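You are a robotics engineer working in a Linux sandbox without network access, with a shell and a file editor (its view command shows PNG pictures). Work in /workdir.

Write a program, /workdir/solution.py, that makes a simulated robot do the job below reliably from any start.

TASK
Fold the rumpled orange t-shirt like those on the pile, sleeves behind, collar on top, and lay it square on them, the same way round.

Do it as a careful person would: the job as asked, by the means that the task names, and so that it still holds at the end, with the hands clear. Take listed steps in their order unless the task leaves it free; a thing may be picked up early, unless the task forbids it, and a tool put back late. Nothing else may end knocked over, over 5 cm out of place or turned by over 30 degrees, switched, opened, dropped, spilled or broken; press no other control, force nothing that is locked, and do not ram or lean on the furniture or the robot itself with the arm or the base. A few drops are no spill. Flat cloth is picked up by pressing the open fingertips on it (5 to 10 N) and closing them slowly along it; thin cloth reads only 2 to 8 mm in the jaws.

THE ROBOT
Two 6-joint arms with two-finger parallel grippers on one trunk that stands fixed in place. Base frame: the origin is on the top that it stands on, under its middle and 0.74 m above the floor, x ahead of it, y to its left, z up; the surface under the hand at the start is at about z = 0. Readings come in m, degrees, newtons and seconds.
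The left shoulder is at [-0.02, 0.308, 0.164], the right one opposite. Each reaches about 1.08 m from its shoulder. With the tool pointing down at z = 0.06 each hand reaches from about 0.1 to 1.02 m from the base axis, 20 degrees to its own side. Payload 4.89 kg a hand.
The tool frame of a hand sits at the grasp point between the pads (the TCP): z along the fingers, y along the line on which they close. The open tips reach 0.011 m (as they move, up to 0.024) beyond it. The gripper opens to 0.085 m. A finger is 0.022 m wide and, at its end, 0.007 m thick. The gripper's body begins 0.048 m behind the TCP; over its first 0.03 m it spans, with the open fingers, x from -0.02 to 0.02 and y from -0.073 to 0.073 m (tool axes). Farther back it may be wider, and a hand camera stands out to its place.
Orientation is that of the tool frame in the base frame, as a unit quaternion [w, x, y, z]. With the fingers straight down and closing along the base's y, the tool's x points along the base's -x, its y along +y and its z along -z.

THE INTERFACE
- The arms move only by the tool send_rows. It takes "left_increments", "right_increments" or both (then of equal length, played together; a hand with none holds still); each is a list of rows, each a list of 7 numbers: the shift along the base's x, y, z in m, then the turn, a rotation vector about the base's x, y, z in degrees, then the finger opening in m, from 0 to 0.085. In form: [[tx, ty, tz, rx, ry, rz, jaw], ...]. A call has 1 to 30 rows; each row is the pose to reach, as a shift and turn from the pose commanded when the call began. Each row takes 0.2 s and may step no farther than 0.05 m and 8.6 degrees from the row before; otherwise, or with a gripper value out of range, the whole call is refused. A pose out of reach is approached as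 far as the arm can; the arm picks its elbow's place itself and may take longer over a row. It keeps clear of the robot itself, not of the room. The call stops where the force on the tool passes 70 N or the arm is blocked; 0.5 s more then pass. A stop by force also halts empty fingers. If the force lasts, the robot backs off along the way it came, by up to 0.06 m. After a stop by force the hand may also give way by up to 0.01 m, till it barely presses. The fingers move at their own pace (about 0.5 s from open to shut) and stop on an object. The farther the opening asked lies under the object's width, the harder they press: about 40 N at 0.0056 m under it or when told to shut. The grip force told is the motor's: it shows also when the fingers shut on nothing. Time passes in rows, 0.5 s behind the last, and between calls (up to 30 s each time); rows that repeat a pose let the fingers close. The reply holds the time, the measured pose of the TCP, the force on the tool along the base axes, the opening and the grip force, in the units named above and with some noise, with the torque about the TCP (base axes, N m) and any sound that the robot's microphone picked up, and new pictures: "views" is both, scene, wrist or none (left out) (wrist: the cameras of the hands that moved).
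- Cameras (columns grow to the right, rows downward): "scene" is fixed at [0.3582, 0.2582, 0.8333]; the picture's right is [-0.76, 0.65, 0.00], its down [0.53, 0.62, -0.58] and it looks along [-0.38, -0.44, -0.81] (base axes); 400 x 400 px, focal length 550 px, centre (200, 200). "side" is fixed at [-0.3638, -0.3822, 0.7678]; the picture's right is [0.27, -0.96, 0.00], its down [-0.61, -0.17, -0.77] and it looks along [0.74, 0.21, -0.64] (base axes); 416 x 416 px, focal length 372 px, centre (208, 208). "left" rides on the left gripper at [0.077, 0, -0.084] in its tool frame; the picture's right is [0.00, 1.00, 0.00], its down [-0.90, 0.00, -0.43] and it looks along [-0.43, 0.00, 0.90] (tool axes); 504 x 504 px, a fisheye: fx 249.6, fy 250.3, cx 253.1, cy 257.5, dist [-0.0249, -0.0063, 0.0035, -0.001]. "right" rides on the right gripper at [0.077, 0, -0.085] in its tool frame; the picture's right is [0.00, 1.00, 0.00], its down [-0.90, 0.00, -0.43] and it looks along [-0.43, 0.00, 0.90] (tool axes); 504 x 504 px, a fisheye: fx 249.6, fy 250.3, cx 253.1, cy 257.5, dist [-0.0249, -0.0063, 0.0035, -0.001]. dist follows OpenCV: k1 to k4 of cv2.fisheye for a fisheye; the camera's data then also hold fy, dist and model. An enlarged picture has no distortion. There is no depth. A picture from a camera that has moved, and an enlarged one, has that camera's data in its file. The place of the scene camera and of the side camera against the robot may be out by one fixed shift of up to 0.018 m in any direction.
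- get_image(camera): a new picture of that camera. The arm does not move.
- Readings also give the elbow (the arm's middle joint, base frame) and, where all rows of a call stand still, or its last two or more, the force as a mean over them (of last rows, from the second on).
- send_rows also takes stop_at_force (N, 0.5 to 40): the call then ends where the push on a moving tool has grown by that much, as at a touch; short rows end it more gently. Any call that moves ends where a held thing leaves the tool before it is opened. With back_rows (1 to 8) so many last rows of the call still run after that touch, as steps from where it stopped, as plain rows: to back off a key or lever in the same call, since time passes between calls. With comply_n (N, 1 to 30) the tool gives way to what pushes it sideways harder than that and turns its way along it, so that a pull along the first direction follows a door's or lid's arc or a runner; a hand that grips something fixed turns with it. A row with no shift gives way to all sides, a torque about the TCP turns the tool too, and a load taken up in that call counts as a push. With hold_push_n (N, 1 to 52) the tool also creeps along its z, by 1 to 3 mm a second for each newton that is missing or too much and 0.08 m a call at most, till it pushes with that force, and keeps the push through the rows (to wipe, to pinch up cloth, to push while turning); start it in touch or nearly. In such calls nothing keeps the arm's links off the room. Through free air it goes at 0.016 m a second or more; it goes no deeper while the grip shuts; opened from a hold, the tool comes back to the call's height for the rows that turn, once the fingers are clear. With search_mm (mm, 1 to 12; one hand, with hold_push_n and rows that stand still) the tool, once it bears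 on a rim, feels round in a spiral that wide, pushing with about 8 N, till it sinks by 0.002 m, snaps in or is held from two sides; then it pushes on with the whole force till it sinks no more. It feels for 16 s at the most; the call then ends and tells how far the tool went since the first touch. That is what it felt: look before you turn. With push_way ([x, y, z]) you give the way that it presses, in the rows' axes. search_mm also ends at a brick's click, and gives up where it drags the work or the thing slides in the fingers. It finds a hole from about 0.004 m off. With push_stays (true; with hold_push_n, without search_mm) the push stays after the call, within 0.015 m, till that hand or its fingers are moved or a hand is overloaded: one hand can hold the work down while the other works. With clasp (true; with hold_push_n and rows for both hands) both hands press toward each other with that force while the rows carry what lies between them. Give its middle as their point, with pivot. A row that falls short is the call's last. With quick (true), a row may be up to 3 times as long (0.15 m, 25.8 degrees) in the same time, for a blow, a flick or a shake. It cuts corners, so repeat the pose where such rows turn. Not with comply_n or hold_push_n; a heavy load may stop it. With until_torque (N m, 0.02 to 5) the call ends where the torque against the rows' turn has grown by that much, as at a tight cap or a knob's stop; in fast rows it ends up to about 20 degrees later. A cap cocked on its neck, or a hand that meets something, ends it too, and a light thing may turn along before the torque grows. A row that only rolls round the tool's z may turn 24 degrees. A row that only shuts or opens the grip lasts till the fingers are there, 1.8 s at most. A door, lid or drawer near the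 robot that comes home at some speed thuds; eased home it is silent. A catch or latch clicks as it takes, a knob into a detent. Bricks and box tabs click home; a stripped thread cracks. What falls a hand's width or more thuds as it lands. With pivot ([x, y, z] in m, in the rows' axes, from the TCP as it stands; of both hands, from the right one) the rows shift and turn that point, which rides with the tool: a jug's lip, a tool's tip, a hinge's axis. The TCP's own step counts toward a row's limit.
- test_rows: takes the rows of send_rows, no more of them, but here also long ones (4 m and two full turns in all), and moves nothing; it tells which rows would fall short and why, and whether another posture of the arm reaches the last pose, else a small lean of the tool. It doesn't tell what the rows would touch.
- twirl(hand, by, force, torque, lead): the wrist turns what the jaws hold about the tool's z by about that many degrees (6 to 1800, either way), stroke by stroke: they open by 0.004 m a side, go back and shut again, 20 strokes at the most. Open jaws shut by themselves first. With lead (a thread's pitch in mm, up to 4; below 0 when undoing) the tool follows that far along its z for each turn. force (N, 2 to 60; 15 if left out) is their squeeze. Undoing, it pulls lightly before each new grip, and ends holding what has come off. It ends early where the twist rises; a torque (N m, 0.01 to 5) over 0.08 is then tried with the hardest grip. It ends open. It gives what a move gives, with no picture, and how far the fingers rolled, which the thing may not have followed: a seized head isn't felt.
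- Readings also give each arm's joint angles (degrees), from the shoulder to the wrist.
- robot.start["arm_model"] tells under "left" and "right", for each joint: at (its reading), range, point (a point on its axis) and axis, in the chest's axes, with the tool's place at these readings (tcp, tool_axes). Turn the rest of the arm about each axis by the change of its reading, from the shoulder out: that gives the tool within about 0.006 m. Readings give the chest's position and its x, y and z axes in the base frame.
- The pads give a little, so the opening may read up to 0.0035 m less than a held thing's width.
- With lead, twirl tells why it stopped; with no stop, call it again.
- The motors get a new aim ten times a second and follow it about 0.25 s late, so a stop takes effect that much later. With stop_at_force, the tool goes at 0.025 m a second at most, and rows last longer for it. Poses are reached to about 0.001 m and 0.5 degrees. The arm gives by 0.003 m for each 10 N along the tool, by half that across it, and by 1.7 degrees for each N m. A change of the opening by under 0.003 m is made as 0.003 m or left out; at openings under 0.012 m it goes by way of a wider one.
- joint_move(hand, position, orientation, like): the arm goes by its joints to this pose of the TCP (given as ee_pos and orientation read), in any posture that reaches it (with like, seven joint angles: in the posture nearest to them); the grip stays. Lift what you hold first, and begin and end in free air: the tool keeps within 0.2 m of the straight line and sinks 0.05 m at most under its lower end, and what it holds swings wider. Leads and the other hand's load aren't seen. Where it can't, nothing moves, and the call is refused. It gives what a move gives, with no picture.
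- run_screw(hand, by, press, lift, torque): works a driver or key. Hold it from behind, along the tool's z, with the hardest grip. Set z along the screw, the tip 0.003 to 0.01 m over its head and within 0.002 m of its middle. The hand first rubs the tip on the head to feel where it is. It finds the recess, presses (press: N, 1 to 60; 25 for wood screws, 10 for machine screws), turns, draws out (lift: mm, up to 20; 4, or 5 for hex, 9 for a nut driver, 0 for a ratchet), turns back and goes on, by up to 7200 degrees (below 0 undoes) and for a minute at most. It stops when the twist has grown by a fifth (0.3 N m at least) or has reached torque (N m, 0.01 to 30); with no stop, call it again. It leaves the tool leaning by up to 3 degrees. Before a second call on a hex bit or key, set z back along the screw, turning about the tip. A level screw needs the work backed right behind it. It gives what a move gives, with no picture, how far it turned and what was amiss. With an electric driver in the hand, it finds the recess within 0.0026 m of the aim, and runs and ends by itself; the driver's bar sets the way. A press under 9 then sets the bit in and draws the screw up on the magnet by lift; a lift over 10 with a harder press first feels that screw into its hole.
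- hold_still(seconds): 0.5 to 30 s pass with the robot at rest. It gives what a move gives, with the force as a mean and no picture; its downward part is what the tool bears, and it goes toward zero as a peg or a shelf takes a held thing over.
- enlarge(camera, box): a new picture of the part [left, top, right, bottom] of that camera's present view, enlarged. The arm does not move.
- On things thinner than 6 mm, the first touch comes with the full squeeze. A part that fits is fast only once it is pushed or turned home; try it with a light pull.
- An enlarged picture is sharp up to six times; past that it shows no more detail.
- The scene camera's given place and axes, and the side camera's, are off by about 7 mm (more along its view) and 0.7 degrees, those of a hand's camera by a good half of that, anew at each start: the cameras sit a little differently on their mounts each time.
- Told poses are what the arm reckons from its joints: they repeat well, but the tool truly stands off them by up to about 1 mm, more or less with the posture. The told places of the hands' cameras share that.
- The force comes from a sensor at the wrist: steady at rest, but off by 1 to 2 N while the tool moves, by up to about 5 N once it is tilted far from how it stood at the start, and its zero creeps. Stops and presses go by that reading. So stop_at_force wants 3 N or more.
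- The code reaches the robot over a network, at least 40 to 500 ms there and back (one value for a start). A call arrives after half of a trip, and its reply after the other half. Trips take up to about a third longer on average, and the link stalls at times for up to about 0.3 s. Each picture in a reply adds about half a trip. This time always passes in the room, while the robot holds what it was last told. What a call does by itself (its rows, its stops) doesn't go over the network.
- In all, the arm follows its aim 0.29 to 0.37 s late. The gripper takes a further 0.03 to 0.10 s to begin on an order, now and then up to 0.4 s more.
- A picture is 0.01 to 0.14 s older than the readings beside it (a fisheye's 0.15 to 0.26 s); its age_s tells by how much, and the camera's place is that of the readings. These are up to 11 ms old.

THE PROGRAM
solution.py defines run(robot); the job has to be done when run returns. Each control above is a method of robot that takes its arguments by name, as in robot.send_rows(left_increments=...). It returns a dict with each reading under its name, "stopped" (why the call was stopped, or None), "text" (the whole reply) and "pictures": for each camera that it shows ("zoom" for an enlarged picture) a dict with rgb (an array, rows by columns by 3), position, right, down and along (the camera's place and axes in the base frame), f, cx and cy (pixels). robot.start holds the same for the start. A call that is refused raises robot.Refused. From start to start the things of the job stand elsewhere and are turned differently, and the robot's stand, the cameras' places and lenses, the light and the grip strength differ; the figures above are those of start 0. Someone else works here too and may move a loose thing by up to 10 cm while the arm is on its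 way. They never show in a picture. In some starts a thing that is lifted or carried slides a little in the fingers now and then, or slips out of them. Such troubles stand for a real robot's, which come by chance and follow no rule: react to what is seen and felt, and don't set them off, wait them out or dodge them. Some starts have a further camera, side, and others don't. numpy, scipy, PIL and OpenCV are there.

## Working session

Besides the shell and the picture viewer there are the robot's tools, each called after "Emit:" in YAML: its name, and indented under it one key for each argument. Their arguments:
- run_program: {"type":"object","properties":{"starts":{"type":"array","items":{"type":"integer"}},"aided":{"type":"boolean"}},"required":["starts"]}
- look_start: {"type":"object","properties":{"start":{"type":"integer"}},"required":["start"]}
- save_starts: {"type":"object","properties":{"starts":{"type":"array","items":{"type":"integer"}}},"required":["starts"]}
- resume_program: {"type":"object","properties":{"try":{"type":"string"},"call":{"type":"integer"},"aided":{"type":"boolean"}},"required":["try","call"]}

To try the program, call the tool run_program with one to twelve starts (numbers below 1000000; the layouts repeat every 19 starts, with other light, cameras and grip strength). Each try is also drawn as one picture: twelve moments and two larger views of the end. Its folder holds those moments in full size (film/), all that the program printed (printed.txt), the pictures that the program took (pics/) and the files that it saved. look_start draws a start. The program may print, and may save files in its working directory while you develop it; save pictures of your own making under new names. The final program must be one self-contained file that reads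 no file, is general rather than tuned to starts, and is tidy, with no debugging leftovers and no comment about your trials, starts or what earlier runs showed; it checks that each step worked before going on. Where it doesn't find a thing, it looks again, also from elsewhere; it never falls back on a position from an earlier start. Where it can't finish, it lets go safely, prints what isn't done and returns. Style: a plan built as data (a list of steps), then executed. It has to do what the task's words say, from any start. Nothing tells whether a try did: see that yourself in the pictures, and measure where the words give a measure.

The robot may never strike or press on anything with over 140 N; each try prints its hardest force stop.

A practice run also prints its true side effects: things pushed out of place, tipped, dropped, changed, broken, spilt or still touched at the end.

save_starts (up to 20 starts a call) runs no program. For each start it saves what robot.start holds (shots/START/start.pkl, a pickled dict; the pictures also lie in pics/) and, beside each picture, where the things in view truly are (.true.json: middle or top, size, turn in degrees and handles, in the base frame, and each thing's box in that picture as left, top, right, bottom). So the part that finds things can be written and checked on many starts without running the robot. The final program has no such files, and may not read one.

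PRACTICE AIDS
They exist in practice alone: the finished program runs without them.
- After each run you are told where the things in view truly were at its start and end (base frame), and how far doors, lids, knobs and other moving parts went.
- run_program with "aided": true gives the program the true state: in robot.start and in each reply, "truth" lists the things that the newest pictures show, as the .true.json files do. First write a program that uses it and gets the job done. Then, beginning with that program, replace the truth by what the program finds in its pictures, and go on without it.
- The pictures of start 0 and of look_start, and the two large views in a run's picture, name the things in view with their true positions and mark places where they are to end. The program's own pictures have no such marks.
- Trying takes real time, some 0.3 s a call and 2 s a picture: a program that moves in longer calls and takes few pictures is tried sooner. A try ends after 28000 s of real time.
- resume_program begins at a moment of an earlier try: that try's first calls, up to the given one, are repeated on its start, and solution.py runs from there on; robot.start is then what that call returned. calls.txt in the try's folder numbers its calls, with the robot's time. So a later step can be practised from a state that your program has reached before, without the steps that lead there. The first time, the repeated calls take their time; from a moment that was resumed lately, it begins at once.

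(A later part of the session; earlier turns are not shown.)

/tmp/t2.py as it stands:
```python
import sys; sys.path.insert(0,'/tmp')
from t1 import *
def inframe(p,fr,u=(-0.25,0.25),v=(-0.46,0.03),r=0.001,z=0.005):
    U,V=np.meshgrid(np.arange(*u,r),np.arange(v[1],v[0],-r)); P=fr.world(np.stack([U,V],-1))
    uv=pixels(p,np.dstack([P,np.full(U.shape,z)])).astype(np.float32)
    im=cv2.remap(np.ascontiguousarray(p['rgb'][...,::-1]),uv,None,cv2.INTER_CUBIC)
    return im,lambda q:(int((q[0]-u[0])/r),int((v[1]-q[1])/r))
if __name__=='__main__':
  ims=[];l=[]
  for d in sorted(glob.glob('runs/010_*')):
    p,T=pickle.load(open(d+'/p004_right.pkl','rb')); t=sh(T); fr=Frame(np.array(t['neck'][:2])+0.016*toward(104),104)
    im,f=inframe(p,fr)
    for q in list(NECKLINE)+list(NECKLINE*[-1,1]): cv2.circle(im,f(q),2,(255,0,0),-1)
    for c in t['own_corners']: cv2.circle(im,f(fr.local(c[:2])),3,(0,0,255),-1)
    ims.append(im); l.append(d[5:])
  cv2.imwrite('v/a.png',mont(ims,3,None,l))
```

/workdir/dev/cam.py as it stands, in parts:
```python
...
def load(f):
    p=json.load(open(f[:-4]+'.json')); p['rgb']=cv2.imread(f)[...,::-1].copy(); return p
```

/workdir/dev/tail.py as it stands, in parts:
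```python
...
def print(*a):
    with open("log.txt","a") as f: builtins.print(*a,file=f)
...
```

```bash
cd /workdir; cat src/e_job.py src/f_plan.py dev/e15.py dev/tail.py
```

```text
# ---------------------------------------------------------------- the job

AXIS = 103.0                  # the heading from hem to neck at which both hands reach all of the spread shirt
LEVEL = np.zeros(2)
CAMERA_OFFSET = 0.077
BEND = 0.009                  # the cloth that a fold's rounding takes
PILE_MARGIN = 0.008           # the pile is met this far outside its top's outline
SPRING = 0.009                # each side fold opens by about this much when the folded shirt is carried


def by_hand(*pinches):
    """Shares one or two pinches out between the hands."""
    if len(pinches) == 1:
        return {"left" if pinches[0].spot[1] > -0.3 else "right": pinches[0]}
    return dict(zip(HANDS, sorted(pinches, key=lambda pinch: -pinch.spot @ toward(55))))


def arc(start, end, rise, landing, lean, twist=0.0):
    """The ways that roll a pinched edge over from start to end, the fingers at last pointing back at the fold."""
    back = unit(start - end)
    return [Way(at(start + (end - start) * (1 - np.cos(t)) / 2, 0.01 + (landing - 0.01) * t / np.pi + rise * np.sin(t)),
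                twist * t / np.pi, liked=tuple(back * lean * min(1, t / 2.5)), speed=0.16) for t in np.radians([40, 75, 110, 145, 180])]


class Job:
    """What is known of the table, and the steps that work on it."""

    def __init__(self, robot):
        self.robot, self.arms = robot, Arms(robot)
        self.camera_shift = {hand: np.zeros(3) for hand in HANDS}
        self.pile = self.home = self.cloth = self.shirt = self.packet = self.top = self.neck_place = None
        self.variant = {}  # DEV

    # ---- looking

    def parked(self, hand):
        spot = (self.arms.room.wall - 0.26, 0.12, 0.3) if hand == "left" else (self.arms.room.wall - 0.22, -0.76, 0.22)
        return Way(np.array(spot), 0.0, LEVEL, WIDE_OPEN)

    def picture(self, hand):
        picture = self.robot.get_image(camera=hand)["pictures"][hand]
        return {**picture, "position": picture["position"] + self.arms.rotation(hand).apply(self.camera_shift[hand])}

    @staticmethod
    def above(spot, height=0.3, yaw=0.0):
        """The pose that puts a hand's camera over a spot."""
        return Way(at(spot + CAMERA_OFFSET * toward(yaw), height), yaw, None, WIDE_OPEN)

    def note_pile(self, pile):
        self.pile = pile
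        self.arms.room.boxes["pile"] = (pile.origin, pile.turn - 90, np.array([*pile.size / 2 + PILE_MARGIN, PILE_HEIGHT]))

    def find_pile(self, spots):
        """Looks down on one spot after the other until the pile shows squarely under the camera."""
        spots = list(spots)
        for _ in range(len(spots) + 3):
            if not spots:
                break
            spot = spots.pop(0)
            self.arms.travel({"right": self.above(spot, 0.28)})
            view = TopView(self.picture("right"), PILE_HEIGHT)
            for pile in filter(None, (patch.folded() for patch in view.patches() if patch.whole)):
                if self.packet is None or np.linalg.norm(pile.origin - self.packet.origin) > 0.1:
                    self.note_pile(pile)
                    if np.linalg.norm(pile.origin - spot) < 0.04:
                        return
                    spots.insert(0, pile.origin)
                    break
        raise Setback("the pile is not to be seen")

    def calibrate(self):
        """Sees the pile with the right camera turned two ways, and so finds how far it sits off its told place."""
        places, turns = [], []
        for yaw in (0.0, -160.0):
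            self.arms.travel({"right": self.above(self.pile.origin, 0.36, yaw)})
            piles = [patch.folded() for patch in TopView(self.picture("right"), PILE_HEIGHT).patches()]
            places += [pile.origin for pile in piles if pile and np.linalg.norm(pile.origin - self.pile.origin) < 0.03]
            turns.append(self.arms.rotation("right").as_matrix()[:2, :2])
        if len(places) == 2:
            self.camera_shift["right"][:2] += np.linalg.solve(turns[0] - turns[1], places[1] - places[0])

    def look(self, hand="right", spot=None):
        """Finds the shirt's outline from above; where it is cut off or missing, looks again from elsewhere."""
        wall = self.arms.room.wall
        spots = [np.array([wall - 0.3, -0.26]) if spot is None else spot, np.array([0.2, -0.12]), np.array([0.33, -0.5])]
        for _ in range(4):
            if not spots:
                break
            goals = {hand: self.above(spots.pop(0), 0.35)}
            other = HANDS[hand == "left"]
            if other not in self.arms.holding:
                goals[other] = self.parked(other)
            self.arms.travel(goals)
            patches = TopView(self.picture(hand), CLOTH_HEIGHT).patches(self.pile)
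            if patches and (patches[0].whole or self.arms.holding):
                self.cloth = patches[0]
                return self.cloth
            if patches:
                spots.insert(0, patches[0].middle)
        raise Setback("the shirt is not to be seen")

    def survey(self):
        views = [TopView(self.robot.start["pictures"][hand], 0) for hand in HANDS]
        walls = [wall for wall in (view.wall() for view in views) if wall is not None]
        room = self.arms.room
        room.wall = float(np.mean(walls)) + 0.003 if walls else 0.75
        self.arms.travel({"left": self.above((room.wall - 0.27, -0.04)), "right": self.above((0.14, -0.66), 0.28)})
        view = TopView(self.picture("left"), 0)
        for name, near, far, height in (("clutter", 0.39, 0.27, 0.145), ("tall clutter", 0.14, 0.0, 0.24)):
            edge = view.clear_until(room.wall - near, room.wall - max(far, 0.04))
            room.boxes[name] = (np.array([room.wall - (near + far) / 2, edge + 0.3]), 0, np.array([(near - far) / 2, 0.3, height]))
        self.neck_place = np.array([min(0.3, room.wall - 0.315), min(-0.015, room.boxes["clutter"][0][1] - 0.3 - 0.04)])
        self.find_pile(np.array([(0.14, -0.66), (0.35, -0.75), (0.35, -0.45)]))
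        self.calibrate()

    # ---- spreading

    def drag_out(self, tip, out):
        """Lifts the shirt by a corner with the left hand and trails it out; returns the end that hung lowest."""
        arms = self.arms
        spot, across = tip - 0.033 * toward(out), out + 38
        landing, end = np.array([0.17, -0.11]), np.array([arms.room.wall - 0.07, -0.37])
        drag = unit(end - landing)
        turn = nearest_turn(heading(drag) + 180 - across, 0)
        trail = [Way(at(spot, 0.18), 0), Way(at(landing - 0.02 * drag, 0.48), turn),
                 Way(at(landing + 0.03 * drag, 0.41), turn), Way(at(end, 0.05), turn)]
        arms.travel({"right": self.parked("right")})
        arms.pinch({"left": Pinch(spot, across, slack=1, later=trail)})
        arms.carry({"left": trail})
        cloth = self.look("right", np.array([0.2, -0.24]))
        return cloth.outline[np.linalg.norm(cloth.outline - end, axis=1).argmax()], turn, heading(drag)

    def shake_out(self):
        """Takes the shirt by two corners that lie far apart and lays it down stretched between them."""
        arms, wall = self.arms, self.arms.room.wall
        cloth = self.look("right", np.array([0.22, -0.17]))
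        tip, _, out = max(cloth.corners(), key=lambda c: np.linalg.norm(c[0] - cloth.middle) - c[1] / 2500 + 0.03 * toward(45) @ toward(c[2]))
        out = heading(toward(out) + unit(tip - cloth.middle))
        for _ in range(3):
            far, turn, drag = self.drag_out(tip, out)
            end = arms.tip("left")[:2]
            print("   trail %.3f" % np.linalg.norm(far - end))  # DEV
            if np.linalg.norm(far - end) > 0.33:
                break
            arms.let_go()
            tip, out = far, heading(far - end)
        else:
            raise Setback("the shirt does not come open")

        spot = far + 0.004 * unit(end - far)
        held, line = np.array([wall - 0.05, -0.27]), toward(15)
        raised = [Way(at(spot, 0.13), 0), Way(at(held - 0.4 * line, 0.36), 30, np.array([-26.0, 0]))]
        later = [Way(at(held - 0.43 * line, 0.33), 30), Way(at((wall - 0.52, -0.1), 0.02), 30)]
        arms.pinch({"right": Pinch(spot, drag + 127, later=raised + later)})
        arms.carry({"left": [Way(at(end, 0.13), turn), Way(at(held, 0.36), turn + 25)], "right": raised})
        pose = arms.pose("right")
        arms.play({"right": np.array([[*pose.tip - at(0.045 * line, 0), pose.yaw, *pose.lean, 0]])}, stop_at_force=3)
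        span = np.linalg.norm(arms.tip("left") - arms.tip("right")) - 0.008
        frame = Frame(np.array([wall - 0.32, self.neck_place[1] - 0.03]), AXIS)
        ends = {"left": (held, frame.world((span / 2, 0))), "right": (held - span * line, frame.world((-span / 2, 0)))}
        arms.carry({hand: [Way(at(a + 0.1 * (b - a), 0.29)), Way(at(b, 0.12)), Way(at(b, 0.015))] for hand, (a, b) in ends.items()})
        arms.let_go()
        self.look()

    def hem_shows(self):
        hem = self.cloth.hem(AXIS)
        return hem is not None and abs(nearest_turn(hem.turn - AXIS, 0)) < 50

    def take_and_lay(self, pinches, opening=PINCH_OPENING, sweep=(0.0, 0.0), **press):
        for idle in set(HANDS) - set(pinches):
            self.arms.travel({idle: self.parked(idle)})
        self.arms.pinch(pinches, **press)
        self.arms.carry({hand: pinch.later for hand, pinch in pinches.items()})
        self.arms.let_go(opening, sweep)

    def spread(self):
        """Lifts the shirt clear by its hem and lays it out at full length, its neck first."""
        hem = self.cloth.hem(AXIS)
        goal, turn = Frame(self.neck_place, AXIS), nearest_turn(AXIS - hem.turn, 0)
        pinches = []
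        for side in (-1, 1):
            spot = hem.world((side * (hem.size[0] / 2 - 0.015), 0.008))
            u = side * min(0.134, hem.size[0] / 2 - 0.018)
            top = goal.world((u, -0.015))
            pinches.append(Pinch(spot, hem.turn - 90, slack=45, later=[
                Way(at(spot + (top - spot) / 4, 0.2), 0), Way(at(top, 0.45), turn),
                Way(at(goal.world((u, -0.035)), 0.42), turn, speed=0.1), Way(at(goal.world((u, -0.385)), 0.05), turn),
                Way(at(goal.world((u, -0.425)), 0.012), turn, speed=0.15)]))
        self.take_and_lay(by_hand(*pinches))
        self.look()

    def measure(self, turn):
        """Finds the neck, and the hem's distance from it along the heading."""
        neck, misfit = self.cloth.neck(Frame(self.cloth.middle, turn))
        frame = Frame(neck, turn)
        self.shirt = Slab(neck, turn, np.array([2 * HALF_BODY, -self.cloth.reach(frame, 1, -1, -0.06, 0.06)]))
        return misfit < 0.002 and self.shirt.size[1] > SHIRT_LENGTH - 0.02

    def sides(self, low=-0.39, high=-0.24):
        return np.array([self.cloth.reach(self.shirt, 0, side, low, high) for side in (-1, 1)])

    def lies_flat(self):
        hem = self.cloth.hem(AXIS)
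        if hem is None or self.cloth.face_up or not self.measure(hem.turn):
            return False
        self.measure(self.shirt.turn + np.degrees(self.sides().mean() / 0.315))
        return np.ptp(self.sides()) > 2 * HALF_BODY - 0.04

    # ---- folding

    @property
    def fold_line(self):
        return self.pile.size[0] / 2 - self.variant.get("spring", SPRING)

    def overhang(self, side, low, high):
        """How far the shirt lies beyond a side's fold line, at the most, between two lengths from the neck."""
        return max(side * self.cloth.reach(self.shirt, 0, side, v, v + 0.02) for v in np.arange(low, high, 0.02)) - self.fold_line

    def fold_side(self, side):
        """Folds in what lies beyond one side's fold line: the hem's corner, the sleeve, or both at once."""
        shirt, cloth, line = self.shirt, self.cloth, self.fold_line
        takes = []
        if self.overhang(side, 0.015 - shirt.size[1], -0.3) > 0.02:
            u = cloth.reach(shirt, 0, side, 0.015 - shirt.size[1], 0.05 - shirt.size[1])
            takes.append((u, cloth.reach(shirt, 1, -1, *sorted((u - side * 0.055, u - side * 0.015))) + 0.016, 0.017))
        if not takes or self.overhang(side, -0.2, -0.05) > 0.02:
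            takes.append((*cloth.outermost(shirt, side, -0.2 if takes else -0.3, -0.05), 0.026))
        pinches = []
        for u, v, landing in takes:
            flap = side * u - 0.023 - line
            spot, end = shirt.world((u - side * 0.008, v)), shirt.world((side * (line - flap + BEND), v))
            pinches.append(Pinch(spot, shirt.turn - 90, slack=20, opening=0.03,
                                 later=arc(spot, end, np.clip(0.55 * flap, 0.02, 0.06), landing, 48)))
        self.take_and_lay(by_hand(*pinches), 0.03, -side * 0.03 * shirt.axes[0])
        self.look()

    def sides_folded(self, *sides):
        if self.shirt is None or self.cloth.face_up or not self.measure(self.shirt.turn):
            return False
        print("   reaches", [[round(1000 * side * self.cloth.reach(self.shirt, 0, side, v, v + 0.03)) for v in np.arange(-0.41, -0.05, 0.04)] for side in sides], "line %.3f length %.3f" % (self.fold_line, self.shirt.size[1]))  # DEV
        return max(self.overhang(side, 0.015 - self.shirt.size[1], -0.05) for side in sides) < 0.025

    def fold_up(self):
        """Folds the hem up to the shoulders."""
        self.measure(self.shirt.turn + np.degrees(self.sides(-0.41, -0.3).mean() / 0.355))
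        shirt, line = self.shirt, -self.pile.size[1] - 0.002
        pinches = []
        for side, edge in zip((-1, 1), self.sides(-0.41, -0.37)):
            hem = self.cloth.reach(shirt, 1, -1, edge - side * 0.02 - 0.012, edge - side * 0.02 + 0.012)
            flap = line - hem - 0.028
            spot = shirt.world((edge - side * 0.013, hem + 0.014))
            end = shirt.world((edge - side * 0.016, line + flap - 1.5 * BEND))
            pinches.append(Pinch(spot, shirt.turn + side * 38, slack=4, height=0.007, opening=0.036,
                                 later=arc(spot, end, 0.07, 0.028, 35, twist=-side * 70)))
        self.take_and_lay(by_hand(*pinches), 0.036, 0.025 * shirt.axes[1], rows=5)
        self.look(spot=shirt.world((0, -0.11)))

    def is_packet(self):
        if self.shirt is None:
            return False
        self.packet, fill = self.cloth.slab(self.shirt.turn)
        print("   packet", self.shirt.local(self.packet.origin).round(3), round(self.packet.turn - self.shirt.turn, 1), self.packet.size.round(3), round(fill, 2))  # DEV
        return fill > 0.8 and np.abs(self.packet.size - self.pile.size).max() < 0.04

    # ---- stacking

    def push(self, shift):
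        """Slides the pile straight, by its lowest shirt, pushing on the side that faces away from the shift."""
        if np.linalg.norm(shift) < 0.008:
            return
        pile = self.pile
        facing = nearest_turn(pile.turn, heading(shift), 90)
        depth = np.abs(pile.axes @ toward(facing)) @ pile.size / 2 + PILE_MARGIN
        del self.arms.room.boxes["pile"]
        try:
            self.arms.slide("right", pile.origin - shift * depth / (shift @ toward(facing)), facing, shift)
        finally:
            self.note_pile(replace(pile, origin=pile.origin + shift))

    @property
    def work_place(self):
        return np.array([self.arms.room.wall - 0.255, self.neck_place[1] - 0.425])

    def fetch_pile(self):
        """Slides the pile out to where both hands reach it: ahead along its length, then to the left."""
        self.arms.travel({"left": self.parked("left")})
        self.find_pile([self.pile.origin])
        self.home = self.home or self.pile
        self.push(toward(self.pile.turn) * (self.work_place - self.pile.origin)[0] / toward(self.pile.turn)[0])
        self.push(self.work_place - self.pile.origin)
        self.find_pile([self.pile.origin])
        self.look(spot=self.packet.origin)

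    def pile_at_hand(self):
        return np.linalg.norm(self.pile.origin - self.work_place) < 0.05 and self.is_packet()

    def stack(self):
        """Lifts the packet by the corners of its fold and lays it over the pile, collar up and collar first."""
        packet, pile = self.packet, self.pile
        length, turn = packet.size[1], nearest_turn(pile.turn + 180 - packet.turn, 0)
        first, last = pile.size[1] / 2 + 0.038, 0.009 - pile.size[1] / 2
        pinches = []
        for side in (-1, 1):
            u = side * (packet.size[0] / 2 - self.variant.get('inset', 0.028))
            v = self.cloth.reach(packet, 1, -1, u - 0.01, u + 0.01) + 0.008
            lift = [Way(at(packet.world((u, v + length * share)), z), 0)
                    for share, z in ((0.12, 0.09), (0.5, 0.18), (0.9, length + 0.03), (0.9, length + PILE_HEIGHT + 0.035))]
            lay = [Way(at(pile.world((-u, first + (last - first) * share)), PILE_HEIGHT + z), turn, speed=speed)
                   for share, z, speed in ((0, length + 0.035, SPEED), (0.04, length, 0.1), (0.5, 0.55 * length, 0.1),
                                           (0.9, 0.04, 0.1), (1, 0.02, 0.1))]
            pinches.append(Pinch(packet.world((u, v)), packet.turn, slack=6, height=0.014, later=lift + lay))
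        self.take_and_lay(by_hand(*pinches), 0.025, -0.008 * pile.axes[1], force=4, rows=5)
        self.look_at_stack()

    def look_at_stack(self):
        self.arms.travel({"left": self.parked("left"), "right": self.above(self.pile.origin, 0.28)})
        patches = TopView(self.picture("right"), PILE_HEIGHT + 0.015).patches()
        if not patches:
            raise Setback("the pile is not to be seen")
        self.top = min(patches, key=lambda patch: np.linalg.norm(patch.middle - self.pile.origin))

    def lies_square(self):
        uv = self.pile.local(self.top.outline)
        print("   top", uv.min(0).round(3), uv.max(0).round(3), "pile", (self.pile.size / 2).round(3))  # DEV
        return True

    def return_pile(self):
        """Slides the pile back to where it stood."""
        self.push(np.array([0, self.home.local(self.pile.origin)[0] / toward(self.home.turn)[0]]))
        self.push(self.home.origin - self.pile.origin)
        self.look_at_stack()
        slab = self.top.slab(self.pile.turn)[0]
        self.note_pile(replace(self.pile, origin=slab.origin, turn=slab.turn))

    def pile_is_home(self):
        print("   home", (self.pile.origin - self.home.origin).round(3), round(self.pile.turn - self.home.turn))  # DEV
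        return np.linalg.norm(self.pile.origin - self.home.origin) < 0.025

    def withdraw(self):
        """Opens the hands, gently where they hold cloth, and parks them."""
        if self.arms.holding:
            self.arms.lower()
            self.arms.let_go()
        self.arms.travel({hand: self.parked(hand) for hand in HANDS})


# ---------------------------------------------------------------- the plan

@dataclass
class Step:
    """Something to do, and the test, on the latest look, of whether its result holds."""
    name: str
    act: callable
    holds: callable = None


PLAN = [
    Step("survey the table and the pile", Job.survey),
    Step("shake the shirt out", Job.shake_out, Job.hem_shows),
    Step("spread it face down", Job.spread, Job.lies_flat),
    Step("fold the far side in", lambda job: job.fold_side(1), lambda job: job.sides_folded(1)),
    Step("fold the near side in", lambda job: job.fold_side(-1), lambda job: job.sides_folded(-1, 1)),
    Step("fold the hem up", Job.fold_up, Job.is_packet),
    Step("slide the pile out to both hands", Job.fetch_pile, Job.pile_at_hand),
    Step("lay the shirt on the pile", Job.stack, Job.lies_square),
    Step("slide the pile back", Job.return_pile, Job.pile_is_home),
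    Step("take the hands clear", Job.withdraw),
]

def trial(robot,fake=False):
    j=Job(robot); tries=0; k=0
    while k<len(PLAN):
        step=PLAN[k]; step.act(j)
        if k==0:
            h=int(1e4*sum(np.abs(robot.start['left_ee_pos']+robot.start['right_ee_pos'])))
            j.variant=dict(spring=(0.009,0.004)[h%2],inset=(0.028,0.017)[(h//2)%2]); print('VARIANT',j.variant,j.pile,j.neck_place); print('SURVEYED',robot.n)
        ok=step.holds is None or step.holds(j); print('STEP',step.name,ok); robot.mark(j,str(k))
        if ok: k+=1
        elif k in (3,4) and tries<2: tries+=1
        else: break

# ================= development only
import base64, sys, builtins, pickle, re, time, traceback
def print(*a):
    with open("log.txt","a") as f: builtins.print(*a,file=f)
class Spy:
    def __init__(s,r): s.r=r; s.start=r.start; s.Refused=r.Refused; s.n=0; s.k=0; s.k0=0; s.t=0; s.side=True; s.truth=r.start.get('truth'); s.cpu=time.process_time()
    def __getattr__(s,name):
        f=getattr(s.r,name)
        def call(**kw):
            t0=time.time(); cpu=time.process_time()-s.cpu; rep=f(**kw); s.k+=1; s.t=rep.get('t',s.t)
            if rep.get('truth'): s.truth=rep['truth']
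            if 'left_ee_pos' in rep and name!='get_image':
                n=max([len(v) for k,v in kw.items() if 'incr' in k] or [0])
                print(f"#{s.k} t={rep['t']:.1f} real={time.time()-t0:.0f} cpu={cpu:.1f} n={n}",*[f"{h[0].upper()} {np.round(rep[h+'_ee_pos'],3).tolist()} F{rep[h+'_ft_force']} w{rep[h+'_width']} g{rep[h+'_finger_force']}" for h in HANDS if h+'_increments' in kw or n==0],(rep['stopped'] or '')[:70])
                for l in rep['text'].split('\n'):
                    if not re.match(r't:|(left|right)_|chest|(left |right )?joints allow|stopped in row . .(left|right) hand.: the force on the tool ch',l): print('   !',l[:200])
            for c,p in (rep.get('pictures') or {}).items():
                s.n+=1; pickle.dump((p,rep.get('truth')),open(f'p{s.n:03d}_{c}.pkl','wb')); print(f'#{s.k} pic',s.n,c,*[(t['centre'],t.get('yaw')) for t in rep.get('truth') or [] if 'folded' in t['name'] and abs(p['position'][2]-0.387)<0.02])
            s.cpu=time.process_time()
            return rep
        return call
    def mark(s,j,name):
        print('MARK',name,'call',s.k+getattr(s,'k0',0))
        st={k:((type(v).__name__,vars(v)) if isinstance(v,(Frame,Room)) else v) for k,v in vars(j).items() if k not in ('robot','arms','cloth','top')}
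        st['room']=('Room',{k:v for k,v in vars(j.arms.room).items() if k!='margins'}); st['call']=s.k+getattr(s,'k0',0)
        pickle.dump((s.t,st),open(f'state_{name}.pkl','wb'))
    def restore(s):
        j=Job(s); t,st=min(pickle.loads(base64.b64decode(STATES)),key=lambda a:abs(a[0]-s.start['t'])); print('restored',t,s.start['t'])
        for k,v in st.items():
            if isinstance(v,tuple) and isinstance(v[0],str): v=globals()[v[0]](**v[1])
            if k=='room': j.arms.room=v
            elif k=='call': s.k0=v
            else: setattr(j,k,v)
        if j.pile: j.note_pile(j.pile)
        return j
    def snap(s,*cams):
        for c in cams:
            try: s.r.get_image(camera=c); s.k+=1
            except Exception as e: print('snap',c,e)
    def shirt(s):
        return {k:np.array(v) for t in s.truth if t['name']=='orange t-shirt' for k,v in t.items()}
_plan=Arms.plan
def _spyplan(s,*a,**k):
    r=_plan(s,*a,**k)
    if r[1]<-0.002 and sys._getframe(1).f_code.co_name=='move':
        for h,ns in r[0].items():
            o=HANDS[h=='left']; on=r[0].get(o) or [s.pose(o)]*len(ns); f=lambda n:(np.array([q.tip for q in n]),np.array([q.yaw for q in n]),np.array([q.lean for q in n]))
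            m=s.room.clearance(h,*f(ns),arm_shape(o,*f(on))[0]); k=m.argmin(); M=np.array(s.room.margins)[:,k]
            if m[k]<-0.002: print('   clearance %.3f'%m[k],[f.name for f in traceback.extract_stack()[-6:-2] if f.name not in ('trial','fold','run','<module>')],h,f'node {k}/{len(ns)-1}',(['joint','own','mast','other','wall','table']+list(s.room.boxes))[M.argmin()],ns[k].tip.round(2),int(ns[k].yaw),ns[k].lean.round())
    return r
Arms.plan=_spyplan
def run(robot):
    try: trial(Spy(robot))
    except Exception: print(traceback.format_exc())
```

```bash
cd /workdir; cat src/d_see.py; ls; ls dev; cat dev/e5.py | head -50; cat last.sh fin.py show.py
```

```text
# ---------------------------------------------------------------- seeing

CELL = 0.002
GRID = np.stack(np.meshgrid(np.arange(-0.14, 0.8, CELL), np.arange(-1.05, 0.3, CELL), indexing="ij"), -1)
CLOTH_HEIGHT, PILE_HEIGHT = 0.005, 0.062
HALF_BODY, SHIRT_LENGTH = 0.161, 0.42
NECKLINE = np.array([(0.0, -0.016), (0.025, -0.013), (0.043, -0.006), (0.054, -0.001), (0.064, -0.011), (0.085, -0.022)])


def pixels(picture, points):
    """Where points of the room lie in a picture."""
    x, y, z = ((points - np.asarray(picture["position"])) @ np.asarray(picture[axis]) for axis in ("right", "down", "along"))
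    angle = np.arctan2(np.hypot(x, y), z)
    if picture.get("model") == "fisheye":
        radius = angle * np.polyval([*picture["dist"][::-1], 1], angle ** 2)
    else:
        radius = np.tan(np.minimum(angle, 1.2))
    scale = np.where(angle < 1.2, radius, 100) / np.maximum(np.hypot(x, y), 1e-9)
    return np.stack([picture["cx"] + picture["f"] * scale * x, picture["cy"] + picture.get("fy", picture["f"]) * scale * y], -1)


def disc(radius):
    cells = int(round(radius / CELL))
    return cv2.getStructuringElement(cv2.MORPH_ELLIPSE, (2 * cells + 1, 2 * cells + 1))


def grown(mask, radius):
    """The mask widened by the radius, or narrowed where that is negative."""
    return (cv2.dilate if radius > 0 else cv2.erode)(mask.astype(np.uint8), disc(abs(radius))) > 0


def sample(image, points):
    cells = (np.asarray(points) - GRID[0, 0]) / CELL
    return ndimage.map_coordinates(image, np.moveaxis(np.atleast_2d(cells), -1, 0), order=1, mode="nearest")


@dataclass
class Frame:
    """A place and a direction on the table: v runs along the direction, u to its right."""
    origin: np.ndarray
    turn: float

    @property
    def axes(self):
        return np.array([toward(self.turn - 90), toward(self.turn)])

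    def world(self, uv):
        return self.origin + np.asarray(uv, float) @ self.axes

    def local(self, xy):
        return (np.asarray(xy) - self.origin) @ self.axes.T


@dataclass
class Slab(Frame):
    """A rectangle about its middle, with its width and length."""
    size: np.ndarray = None


class TopView:
    """A picture laid flat on a level at the given height."""

    def __init__(self, picture, height):
        self.camera, self.height = np.asarray(picture["position"]), height
        places = pixels(picture, np.dstack([GRID, np.full(GRID.shape[:2], height)])).astype(np.float32)
        self.rgb = cv2.remap(picture["rgb"].astype(np.float32), places, None, cv2.INTER_LINEAR)
        smooth = cv2.GaussianBlur(self.rgb, (0, 0), 0.7)
        self.light = smooth.sum(2) + 1
        red, green, blue = np.moveaxis(smooth, 2, 0) / self.light
        self.redness = red - green
        self.purple = (blue - green > 0.04) & (self.redness > 0.04) & (self.light > 90)
        hue = np.degrees(np.arctan2(np.sqrt(3) * (green - blue), 2 * red - green - blue))
        vivid = (red - blue > 0.27) & (hue > 10) & (hue < 45) & (self.light > 70)
        self.orange = np.zeros_like(vivid)
        if vivid.any():
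            core = grown(grown(vivid & (hue < np.median(hue[vivid]) + 7), -0.004), 0.01)
            self.orange = core & (self.redness > 0.42 * np.median(self.redness[vivid])) & (self.light > 30)

    def shade(self, slab, top):
        """The cells that a block on the table hides from the camera."""
        corners = slab.world(np.array([(-1, -1), (-1, 1), (1, 1), (1, -1)]) * (slab.size / 2 + 0.02))
        cast = [self.camera[:2] + (corners - self.camera[:2]) * (self.camera[2] - self.height) / (self.camera[2] - z)
                for z in (0, top)]
        hull = cv2.convexHull(((np.vstack(cast) - GRID[0, 0]) / CELL)[:, ::-1].round().astype(np.int32))
        return cv2.fillConvexPoly(np.zeros(GRID.shape[:2], np.uint8), hull, 1) > 0

    def patches(self, pile=None):
        """The orange things in view, the largest first, leaving out the pile."""
        mask = self.orange if pile is None else self.orange & ~self.shade(pile, PILE_HEIGHT)
        labels, count = ndimage.label(ndimage.binary_fill_holes(mask | self.purple & grown(mask, 0.008)))
        areas = np.bincount(labels.ravel())[1:] * CELL ** 2
        return [Patch(self, labels == k + 1) for k in np.argsort(-areas) if areas[k] > 0.008]

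    def wall(self):
        """How far ahead the table ends at the wall, or None."""
        rows = GRID[:, 0, 0] > 0.4
        lit = np.where(self.light > 90, self.redness, np.nan)[rows][:, (GRID[0, :, 1] > -0.85) & (GRID[0, :, 1] < -0.1)]
        profile = np.ma.median(np.ma.masked_invalid(lit), axis=1).filled(0)
        rise = ndimage.gaussian_filter1d(profile, 1.5, order=1) / CELL
        return GRID[rows, 0, 0][rise.argmax()] if rise.max() > 1 else None

    def clear_until(self, near, far):
        """How far to the left the table is bare, or bears only the shirt, in a band of distances ahead."""
        band = (GRID[..., 0] > near) & (GRID[..., 0] < far)
        table = band & (np.abs(GRID[..., 1] + 0.15) < 0.15) & ~self.orange
        light, greyish = self.light / np.median(self.light[table]), self.redness > np.median(self.redness[table]) + 0.02
        thing = ((light < 0.53) | greyish & (light > 0.75)) & ~grown(ndimage.binary_fill_holes(self.orange), 0.025)
        taken = grown(band & thing & (GRID[..., 1] > -0.15), -0.006)
        return GRID[taken, 1].min() - 0.006 if taken.any() else GRID[0, -1, 1]


class Patch:
    """One orange thing in a top view."""

    def __init__(self, view, mask):
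        self.view, self.mask = view, mask
        self.points = GRID[mask]
        self.area, self.middle = len(self.points) * CELL ** 2, self.points.mean(0)
        inside, outside = ndimage.distance_transform_edt(mask), ndimage.distance_transform_edt(~mask)
        self.depth = ndimage.gaussian_filter((inside - outside + 0.5 - mask) * CELL, 0.8)
        contour = max(cv2.findContours(mask.astype(np.uint8), cv2.RETR_EXTERNAL, cv2.CHAIN_APPROX_NONE)[0], key=len)
        self.outline = GRID[contour[:, 0, 1], contour[:, 0, 0]]
        self.whole = (sample(ndimage.minimum_filter(view.light, 7), self.outline) < 20).mean() < 0.03
        self.printed = GRID[view.purple & mask]
        self.face_up = len(self.printed) * CELL ** 2 > 5e-5

    def corners(self, reach=0.04):
        """The outline's corners as (place, angle, outward heading), the sharpest first."""
        kernel = disc(reach) / disc(reach).sum()
        angles = 360 * sample(cv2.filter2D(self.mask.astype(np.float32), -1, kernel), self.outline)
        found = []
        for k in np.argsort(angles):
            place = self.outline[k]
            if angles[k] < 150 and all(np.linalg.norm(place - other[0]) > reach for other in found):
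                near = self.points[np.linalg.norm(self.points - place, axis=1) < reach]
                found.append((place, angles[k], heading(place - near.mean(0))))
        return found

    def slab(self, turn=None):
        """The rectangle that the patch fills, turned its long way or about as given, and how well it fills it."""
        def bounds(angle):
            return np.percentile(Frame(self.middle, angle).local(self.points[::3]), [0.7, 99.3], axis=0)
        angles = np.arange(0, 90.0) if turn is None else turn + np.arange(-25, 25, 0.5)
        areas = ndimage.gaussian_filter1d([np.ptp(bounds(angle), axis=0).prod() for angle in angles], 2, mode="nearest")
        best = angles[areas.argmin()]
        if turn is None and np.diff(np.ptp(bounds(best), axis=0))[0] < 0:
            best += 90
        frame, ends = Frame(self.middle, best), bounds(best)
        size = np.ptp(ends, axis=0) + 0.005
        return Slab(frame.world(ends.mean(0)), best, size), self.area / size.prod()

    def folded(self):
        """As a folded shirt, turned toward its collar: the print lies nearer the fold. None if it is no such thing."""
        slab, fill = self.slab()
        if fill < 0.87 or not self.face_up or not 1.1 < slab.size[1] / slab.size[0] < 1.45:
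            return None
        return replace(slab, turn=nearest_turn(slab.turn + 180 * (slab.local(self.printed.mean(0))[1] > 0), 0))

    def outermost(self, frame, side, low, high):
        """The outermost point on one side of the frame's axis between two lengths along it."""
        uv = frame.local(self.outline)
        uv = uv[(uv[:, 1] >= low) & (uv[:, 1] <= high)]
        if not len(uv):
            raise Setback("the shirt is not where it should be")
        return uv[side * uv[:, 0] > (side * uv[:, 0]).max() - 0.004].mean(0) + [side * 0.002, 0]

    def hem(self, guess=None):
        """Two neighbouring corners with a straight edge of a hem's length between them, as a Slab pointing up the shirt."""
        options = []
        for (a, angle_a, _), (b, angle_b, _) in combinations(self.corners(0.03), 2):
            width = np.linalg.norm(a - b)
            frame = Slab((a + b) / 2, heading(b - a) + 90, np.array([width, 0]))
            if frame.local(self.middle)[1] < 0:
                frame.turn += 180
            crooked = np.abs(sample(self.depth, np.linspace(a, b, 20))).mean()
            body = sample(self.depth, frame.world([(u * width, v) for u in (-0.4, 0, 0.4) for v in (0.03, 0.07)])).min()
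            if 0.24 < width < 0.35 and crooked < 0.012 and body > 0:
                doubt = crooked / 0.004 + abs(width - 0.31) / 0.03 + (abs(angle_a - 95) + abs(angle_b - 95)) / 30
                options.append((doubt + (0 if guess is None else abs(nearest_turn(frame.turn, guess) - guess) / 20), frame))
        return min(options, key=lambda option: option[0])[1] if options else None

    def neck(self, guess):
        """Fits the neckline to the outline near the guess: the place between its two points, and the misfit."""
        us = np.linspace(-0.075, 0.075, 51)
        line = np.c_[us, np.interp(np.abs(us), *NECKLINE.T)]
        top = guess.local(self.outline)[:, 1].max()

        def misses(x):
            return np.r_[sample(self.depth, Frame(x[:2], x[2]).world(line)), (x[2] - guess.turn) / 4000]

        fits = [least_squares(misses, [*guess.world([shift, top]), guess.turn], x_scale=[1, 1, 500], loss="soft_l1", f_scale=0.002)
                for shift in np.arange(-0.04, 0.05, 0.02)]
        best = min(fits, key=lambda fit: fit.cost)
        return best.x[:2], np.abs(best.fun).mean()

    def reach(self, frame, axis, sign, low, high):
        """How far the outline lies along one of the frame's axes, in the mean over a band of the other."""
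        uv = frame.local(self.outline)
        band = uv[(uv[:, 1 - axis] >= low) & (uv[:, 1 - axis] <= high), axis]
        if not len(band):
            raise Setback("the shirt is not where it should be")
        return np.median(band[sign * band > sign * (band.max() + band.min()) / 2 - 1e-6]) + sign * CELL / 2
dev
fin.py
grid.py
last.sh
mk.sh
mont.py
pics
pv.py
runs
shots
show.py
solution.py
src
src_v1
start0
states
v
cam.py
e1.py
e10.py
e11.py
e12.py
e13.py
e14.py
e15.py
e2.py
e3.py
e4.py
e5.py
e6.py
e7.py
e8.py
e9.py
fake.py
fake2.py
kin.py
lib0.py
mkstate.py
t1.py
t2.py
tail.py
def queries(robot,g,seed):
    rng=np.random.default_rng(seed); out=[]
    def rnd(h,p):
        b=np.array([0.06,0.42 if h=='left' else -0.42]); be=hd(p[:2]-b)
        t=rng.uniform(0,45); d=rng.uniform(0,2*np.pi)
        yaw=be+rng.uniform(-140,140)
        return yaw,Rot.from_rotvec(np.radians(t)*np.array([np.cos(d),np.sin(d),0]))
    def rows(h,p,yaw,tilt,jaw,via):
        p0,r0=g.pos(h),g.rot(h); R=[]; P=[]
        for k in range(4):
            q=p0+(via-p0)*(k+1)/4; r=tool(yaw*(k+1)/4); P.append((q,r))
        for k in range(26):
            f=(k+1)/26; P.append((via+(p-via)*f,Rot.from_rotvec(tilt.as_rotvec()*f)*tool(yaw)))
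        rr=[]
        for q,r in P:
            rr.append([*map(float,q-p0),*map(float,(r*r0.inv()).as_rotvec(degrees=True)),jaw])
        return rr,[(q,r.as_quat()) for q,r in P]
    for i in range(90):
        jaw=float(rng.choice([0.0,0.04]))
        if i%2:
            a=np.radians(rng.uniform(-130,100)); u=np.array([np.cos(a),np.sin(a),0]); z=rng.choice([0.03,0.03,0.1,0.3])
            p=np.array([0.06,-0.42,z])+u*0.08; via=p+u*0.25
            yaw,t=rnd('right',via); yaw=float(np.clip(yaw,-170,170))
            rr,P=rows('right',p,yaw,t,jaw,via); args={'right_increments':rr}; PP={'right':P}
        else:
            c=np.array([rng.uniform(0.2,0.5),rng.uniform(-0.3,-0.1),rng.choice([0.03,0.03,0.2])]); a=np.radians(rng.uniform(30,150)); u=np.array([np.cos(a),np.sin(a),0])
            args={};PP={}
            for h,sg in (('left',1),('right',-1)):
                p=c+sg*u*0.03; via=c+sg*u*0.2
                yaw,t=rnd(h,via); yaw=float(np.clip(yaw,-170,170))
                args[h+'_increments'],PP[h]=rows(h,p,yaw,t,jaw,via)
        try: txt=robot.test_rows(**args)['text']
        except robot.Refused as e: txt='refused '+str(e)
        out.append((PP,txt,jaw,{h:(g.pos(h),g.rot(h).as_quat()) for h in HANDS}))
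    pickle.dump(out,open('q.pkl','wb'))
def run(robot):
    g = Rig(robot)
    T=g.truth(); seed=int(abs(T['centre'][0])*1000+abs(T['centre'][1])*1e6)
    g.go(left=[([0.35,0.12,0.4],tool(0))],right=[([0.42,-0.5,0.3],tool(0))])
    queries(robot,g,seed)
    A=T['own_corners'][3]; a=near(hd(T['neck']-T['centre'])-187,0,360)
    g.go(right=[([0.36,-0.25,0.2],)])
    g.pinch({'right':(A[:2]+rz([-0.004,-0.004],a),tool(a))})
    g.go(right=[([A[0],A[1],0.2],),([0.36,-0.1,0.5],tool(7))],v=0.22)
    g.go(right=[([0.38,-0.12,0.44],),([0.42,-0.55,0.06],)],v=0.2,left=[(None,None,None,6),([0.42,-0.2,0.28],tool(0,-25))])
    g.pic('left')
    T=g.truth(); B=T['own_corners'][2]
    g.pinch({'left':(B,tool(-45))})
    g.go(left=[([B[0],B[1],0.15],),([0.5,-0.08,0.40],tool(-45))],right=[([0.42,-0.5,0.15],),([0.5,-0.48,0.40],)])
    g.go(left=[([0.5,-0.05,0.40],None,None,1)],right=[([0.5,-0.51,0.40],None,None,1)],stop_at_force=3)
#!/bin/bash
for d in runs/$1_*; do echo "== ${d#*start} $(grep -o "VARIANT {[^}]*}" $d/log.txt | cut -c9-)"; grep -h "${2:-^   !\|Setback:\|Error\|Refused\|False$\|clearance -0.0[1-9]\|clearance -0.00[6-9]}" $d/log.txt | cut -c1-${3:-170}; done
"""fin.py RUN[,RUN] [picture index from end] [starts]: the stacked shirt in the true top shirt's frame, with that shirt's outline"""
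import sys; sys.path.insert(0,'/workdir/dev')
from t2 import *
ims=[];l=[]; back=int(sys.argv[2]) if len(sys.argv)>2 else 1; only=sys.argv[3].split(',') if len(sys.argv)>3 else None
ds=[d for r in sys.argv[1].split(',') for d in sorted(glob.glob(f'runs/{r}_*')) if not only or d.split('start')[1] in only]
r=0.0006 if len(ds)<7 else 0.0008
for d in ds:
    p,T=pickle.load(open(sorted(glob.glob(d+'/p*right.pkl'))[-back],'rb')); P=[t for t in T or [] if 'folded' in t['name']]
    if P: t=max(P,key=lambda t:t['centre'][2]); fr=Frame(np.array(t['centre'][:2]),t['yaw']+90)
    else:
        q=min(TopView(p,0.082).patches(),key=lambda q:np.linalg.norm(q.middle-p['position'][:2])); fr=q.slab(0)[0]
    im,f=inframe(p,fr,(-0.14,0.14),(-0.15,0.15),r,0.082)
    if P:
        cv2.rectangle(im,f((-0.0945,0.1145)),f((0.0945,-0.1145)),(255,255,255),1); t=sh(T)
        for c in t['own_corners']+[t['neck']]: cv2.circle(im,f(fr.local(c[:2])),3,(255,0,0),-1)
        print(d,len(P),'neck',fr.local(t['neck'][:2]),t['neck'][2],'corners',fr.local(np.array(t['own_corners'])[:,:2]).ravel(),{k:v for k,v in t.items() if k not in('own_corners','neck','name','box')})
    ims.append(im); l.append(d[5:])
cv2.imwrite('v/a.png',mont(ims,min(len(ims),3 if len(ds)<7 else 4),None,l))
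"""show.py RUN [starts]: the pictures after the survey, each centred on the shirt; -> v/a.png"""
import sys; sys.path.insert(0,'/workdir/dev')
from t1 import *
from t2 import inframe
run=sys.argv[1]; lo,hi=(int(a) for a in sys.argv[2].split(':')); rows=[]; R=float(sys.argv[3]) if len(sys.argv)>3 else 0.0024
only=sys.argv[4].split(',') if len(sys.argv)>4 else None
for d in sorted(sum((glob.glob(f'runs/{r}_*') for r in run.split(',')),[])):
    if only and d.split('start')[1] not in only: continue
    fs=[f for f in sorted(glob.glob(d+'/p*.pkl'))]
    import re
    L=open(d+'/log.txt').read(); m=re.search(r'SURVEYED (\d+)',L); n0=int(m.group(1)) if m else [k for k,f in enumerate(fs) if 'left' in f][1]
    row=[]
    for f in fs[n0:][lo:hi]:
        p,T=pickle.load(open(f,'rb')); P=TopView(p,0.005).patches(); high=p['position'][2]<0.41
        c=min((q.middle for q in P),key=lambda m:np.linalg.norm(m-p['position'][:2])) if P else np.array(p['position'][:2])
        if high: c=np.array(p['position'][:2])
        k=0.65 if high else 1
        im,_=inframe(p,Frame(c,103 if not high else 0),(-0.25*k,0.25*k),(-0.27*k,0.27*k),R*k,0.07 if high else 0.005); row.append((im,d.split('start')[1]+' '+os.path.basename(f)[1:4]))
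    rows.append(row)
n=max(map(len,rows)); ims=[];l=[]
for r in rows:
    r=r+[(np.zeros((9,9,3),np.uint8),'')]*(n-len(r)); ims+=[a for a,b in r]; l+=[b for a,b in r]
cv2.imwrite('v/a.png',mont(ims,n if n>2 else 3*n,None,l))
```

```bash
cd /workdir; ls runs | awk -F_ '{print $1}' | uniq -c | tr '\n' ' '; echo; f=$(ls runs/*/q.pkl | head -1); python3 -c "
import pickle,sys
q=pickle.load(open('$f','rb'))
for a in q[:8]: print(a[1]); print('--')
"; ls runs/*/q.pkl | wc -l; cat dev/kin.py | head -60; cat dev/t2.py | head -40
```

```text
      1 002       1 003       1 004       4 005       1 006      12 007       4 008       4 009       6 010       6 011      12 012       6 013       1 014       1 015       1 016       1 017       1 018      12 020 
every row is in reach
--
right hand would fall short: row 14, 15, 16, 17, 18, 19, 20, 21, 22, 23, 24, 25, 26, 27, 28, 29, 30 (row 14: the arm would meet the robot's body; short by 0.007 m and 0.0 degrees; no clear posture reaches the last pose from here)
--
every row is in reach
--
right hand would fall short: row 18, 19, 20, 21, 22, 23, 24, 25, 26, 27, 28, 29, 30 (row 18: joint 6 at its end (1 is at the shoulder); short by 0.007 m and 0.0 degrees; no clear posture reaches the last pose from here; it does with the tool turned by [9.0, 12.0, 0.0] degrees about the base axes)
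--
every row is in reach
--
right hand would fall short: row 24, 25, 26, 27, 28, 29, 30 (row 24: the arm would meet the robot's body; short by 0.008 m and 0.0 degrees; no clear posture reaches the last pose from here; it does with the tool turned by [-10.0, 11.0, 0.0] degrees about the base axes)
--
every row is in reach
--
right hand would fall short: row 18, 19, 20, 21, 22, 23, 24, 25, 26, 27, 28, 29, 30 (row 18: the arm would meet the robot's body; short by 0.008 m and 1.0 degrees; no clear posture reaches the last pose from here)
--
12
import numpy as np, pickle
from scipy.spatial.transform import Rotation as Rot
BASE=np.array([0.06,-0.42,0.164]); UP=np.array([0,0,1.0])
def arm(hand,pos,R):
    """pos (n,3), R (n,3,3) -> dict of joint points, angles"""
    m=np.array([1,-1,1]) if hand=='left' else np.ones(3)
    pos=pos*m; x=R[...,0]*m; z=R[...,2]*m; y=R[...,1]*m
    W=pos-0.242*z; d=W-BASE; r=np.hypot(d[:,0],d[:,1])
    h=np.arctan2(d[:,1],d[:,0])-np.arcsin(np.clip(0.134/r,-1,1))
    e=np.stack([np.cos(h),np.sin(h),0*h],1); n=np.cross(UP,e)
    a5=np.cross(z,n); s5=np.linalg.norm(a5,axis=1); a5/=s5[:,None]
    P5=W-0.1*a5; P4=P5-0.127*n
    u=((P4-BASE)*e).sum(1); v=P4[:,2]-BASE[2]; L=np.hypot(u,v)
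    c=(L**2-0.425**2-0.392**2)/(2*0.425*0.392); el=np.arccos(np.clip(c,-1,1))
    sh=np.arctan2(u,v)-np.arctan2(0.392*np.sin(el),0.425+0.392*np.cos(el))
    E=BASE+0.425*(np.sin(sh)[:,None]*e+np.cos(sh)[:,None]*UP)
    j6=np.arctan2((x*np.cross(z,a5)).sum(1)*-1,-(x*a5).sum(1))
    j4=np.degrees(sh+el+np.arctan2(a5[:,2],(a5*e).sum(1)))
    pts=dict(S0=BASE+0*e,S=BASE+0.138*n,S2=BASE+0.16*n,E=E+0.138*n,E2=E+0.16*n,F=E+0.007*n,F2=E-0.01*n,P4=P4,P42=P4-0.02*n,P5=P5,P52=P5-0.02*a5,W=W,W2=W-0.02*z,
             G=pos-0.075*z,T=pos+0.012*z,K1=pos-0.06*z+0.05*y,K2=pos-0.06*z-0.05*y,C=pos-0.09*z+0.085*x,C0=pos-0.11*z+0.03*x,B=pos-0.1*z-0.045*x)
    return {k:v*m for k,v in pts.items()},dict(h=np.degrees(h),sh=np.degrees(sh),el=np.degrees(el),L=L,r=r,j6=np.degrees(j6),s5=s5,j4=j4)
CAPS=dict(shoulder=('S0','S2'),upper=('S','E'),elbow=('E2','F2'),fore=('F','P4'),w1=('P42','P5'),w2=('P52','W'),hand=('W2','G'),fing=('G','T'),knuck=('K1','K2'),cam=('C0','C'),box=('B','B'))
def segdist(a,b,c,d):
    u=b-a;v=d-c;w=a-c
    A=(u*u).sum(-1)+1e-12;B=(u*v).sum(-1);C=(v*v).sum(-1)+1e-12;D=(u*w).sum(-1);E=(v*w).sum(-1)
    s=np.clip((B*E-C*D)/(A*C-B*B+1e-14),0,1); t=np.clip((B*s+E)/C,0,1); s=np.clip((B*t-D)/A,0,1)
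    return np.linalg.norm(w+s[...,None]*u-t[...,None]*v,axis=-1)
import sys; sys.path.insert(0,'/workdir/dev')
from t1 import *
def inframe(p,fr,u=(-0.25,0.25),v=(-0.46,0.03),r=0.001,z=0.005):
    U,V=np.meshgrid(np.arange(*u,r),np.arange(v[1],v[0],-r)); P=fr.world(np.stack([U,V],-1))
    uv=pixels(p,np.dstack([P,np.full(U.shape,z)])).astype(np.float32)
    im=cv2.remap(np.ascontiguousarray(p['rgb'][...,::-1]),uv,None,cv2.INTER_CUBIC)
    return im,lambda q:(int((q[0]-u[0])/r),int((v[1]-q[1])/r))
if __name__=='__main__':
  ims=[];l=[]
  for d in sorted(glob.glob('runs/010_*')):
    p,T=pickle.load(open(d+'/p004_right.pkl','rb')); t=sh(T); fr=Frame(np.array(t['neck'][:2])+0.016*toward(104),104)
    im,f=inframe(p,fr)
    for q in list(NECKLINE)+list(NECKLINE*[-1,1]): cv2.circle(im,f(q),2,(255,0,0),-1)
    for c in t['own_corners']: cv2.circle(im,f(fr.local(c[:2])),3,(0,0,255),-1)
    ims.append(im); l.append(d[5:])
  cv2.imwrite('v/a.png',mont(ims,3,None,l))
```

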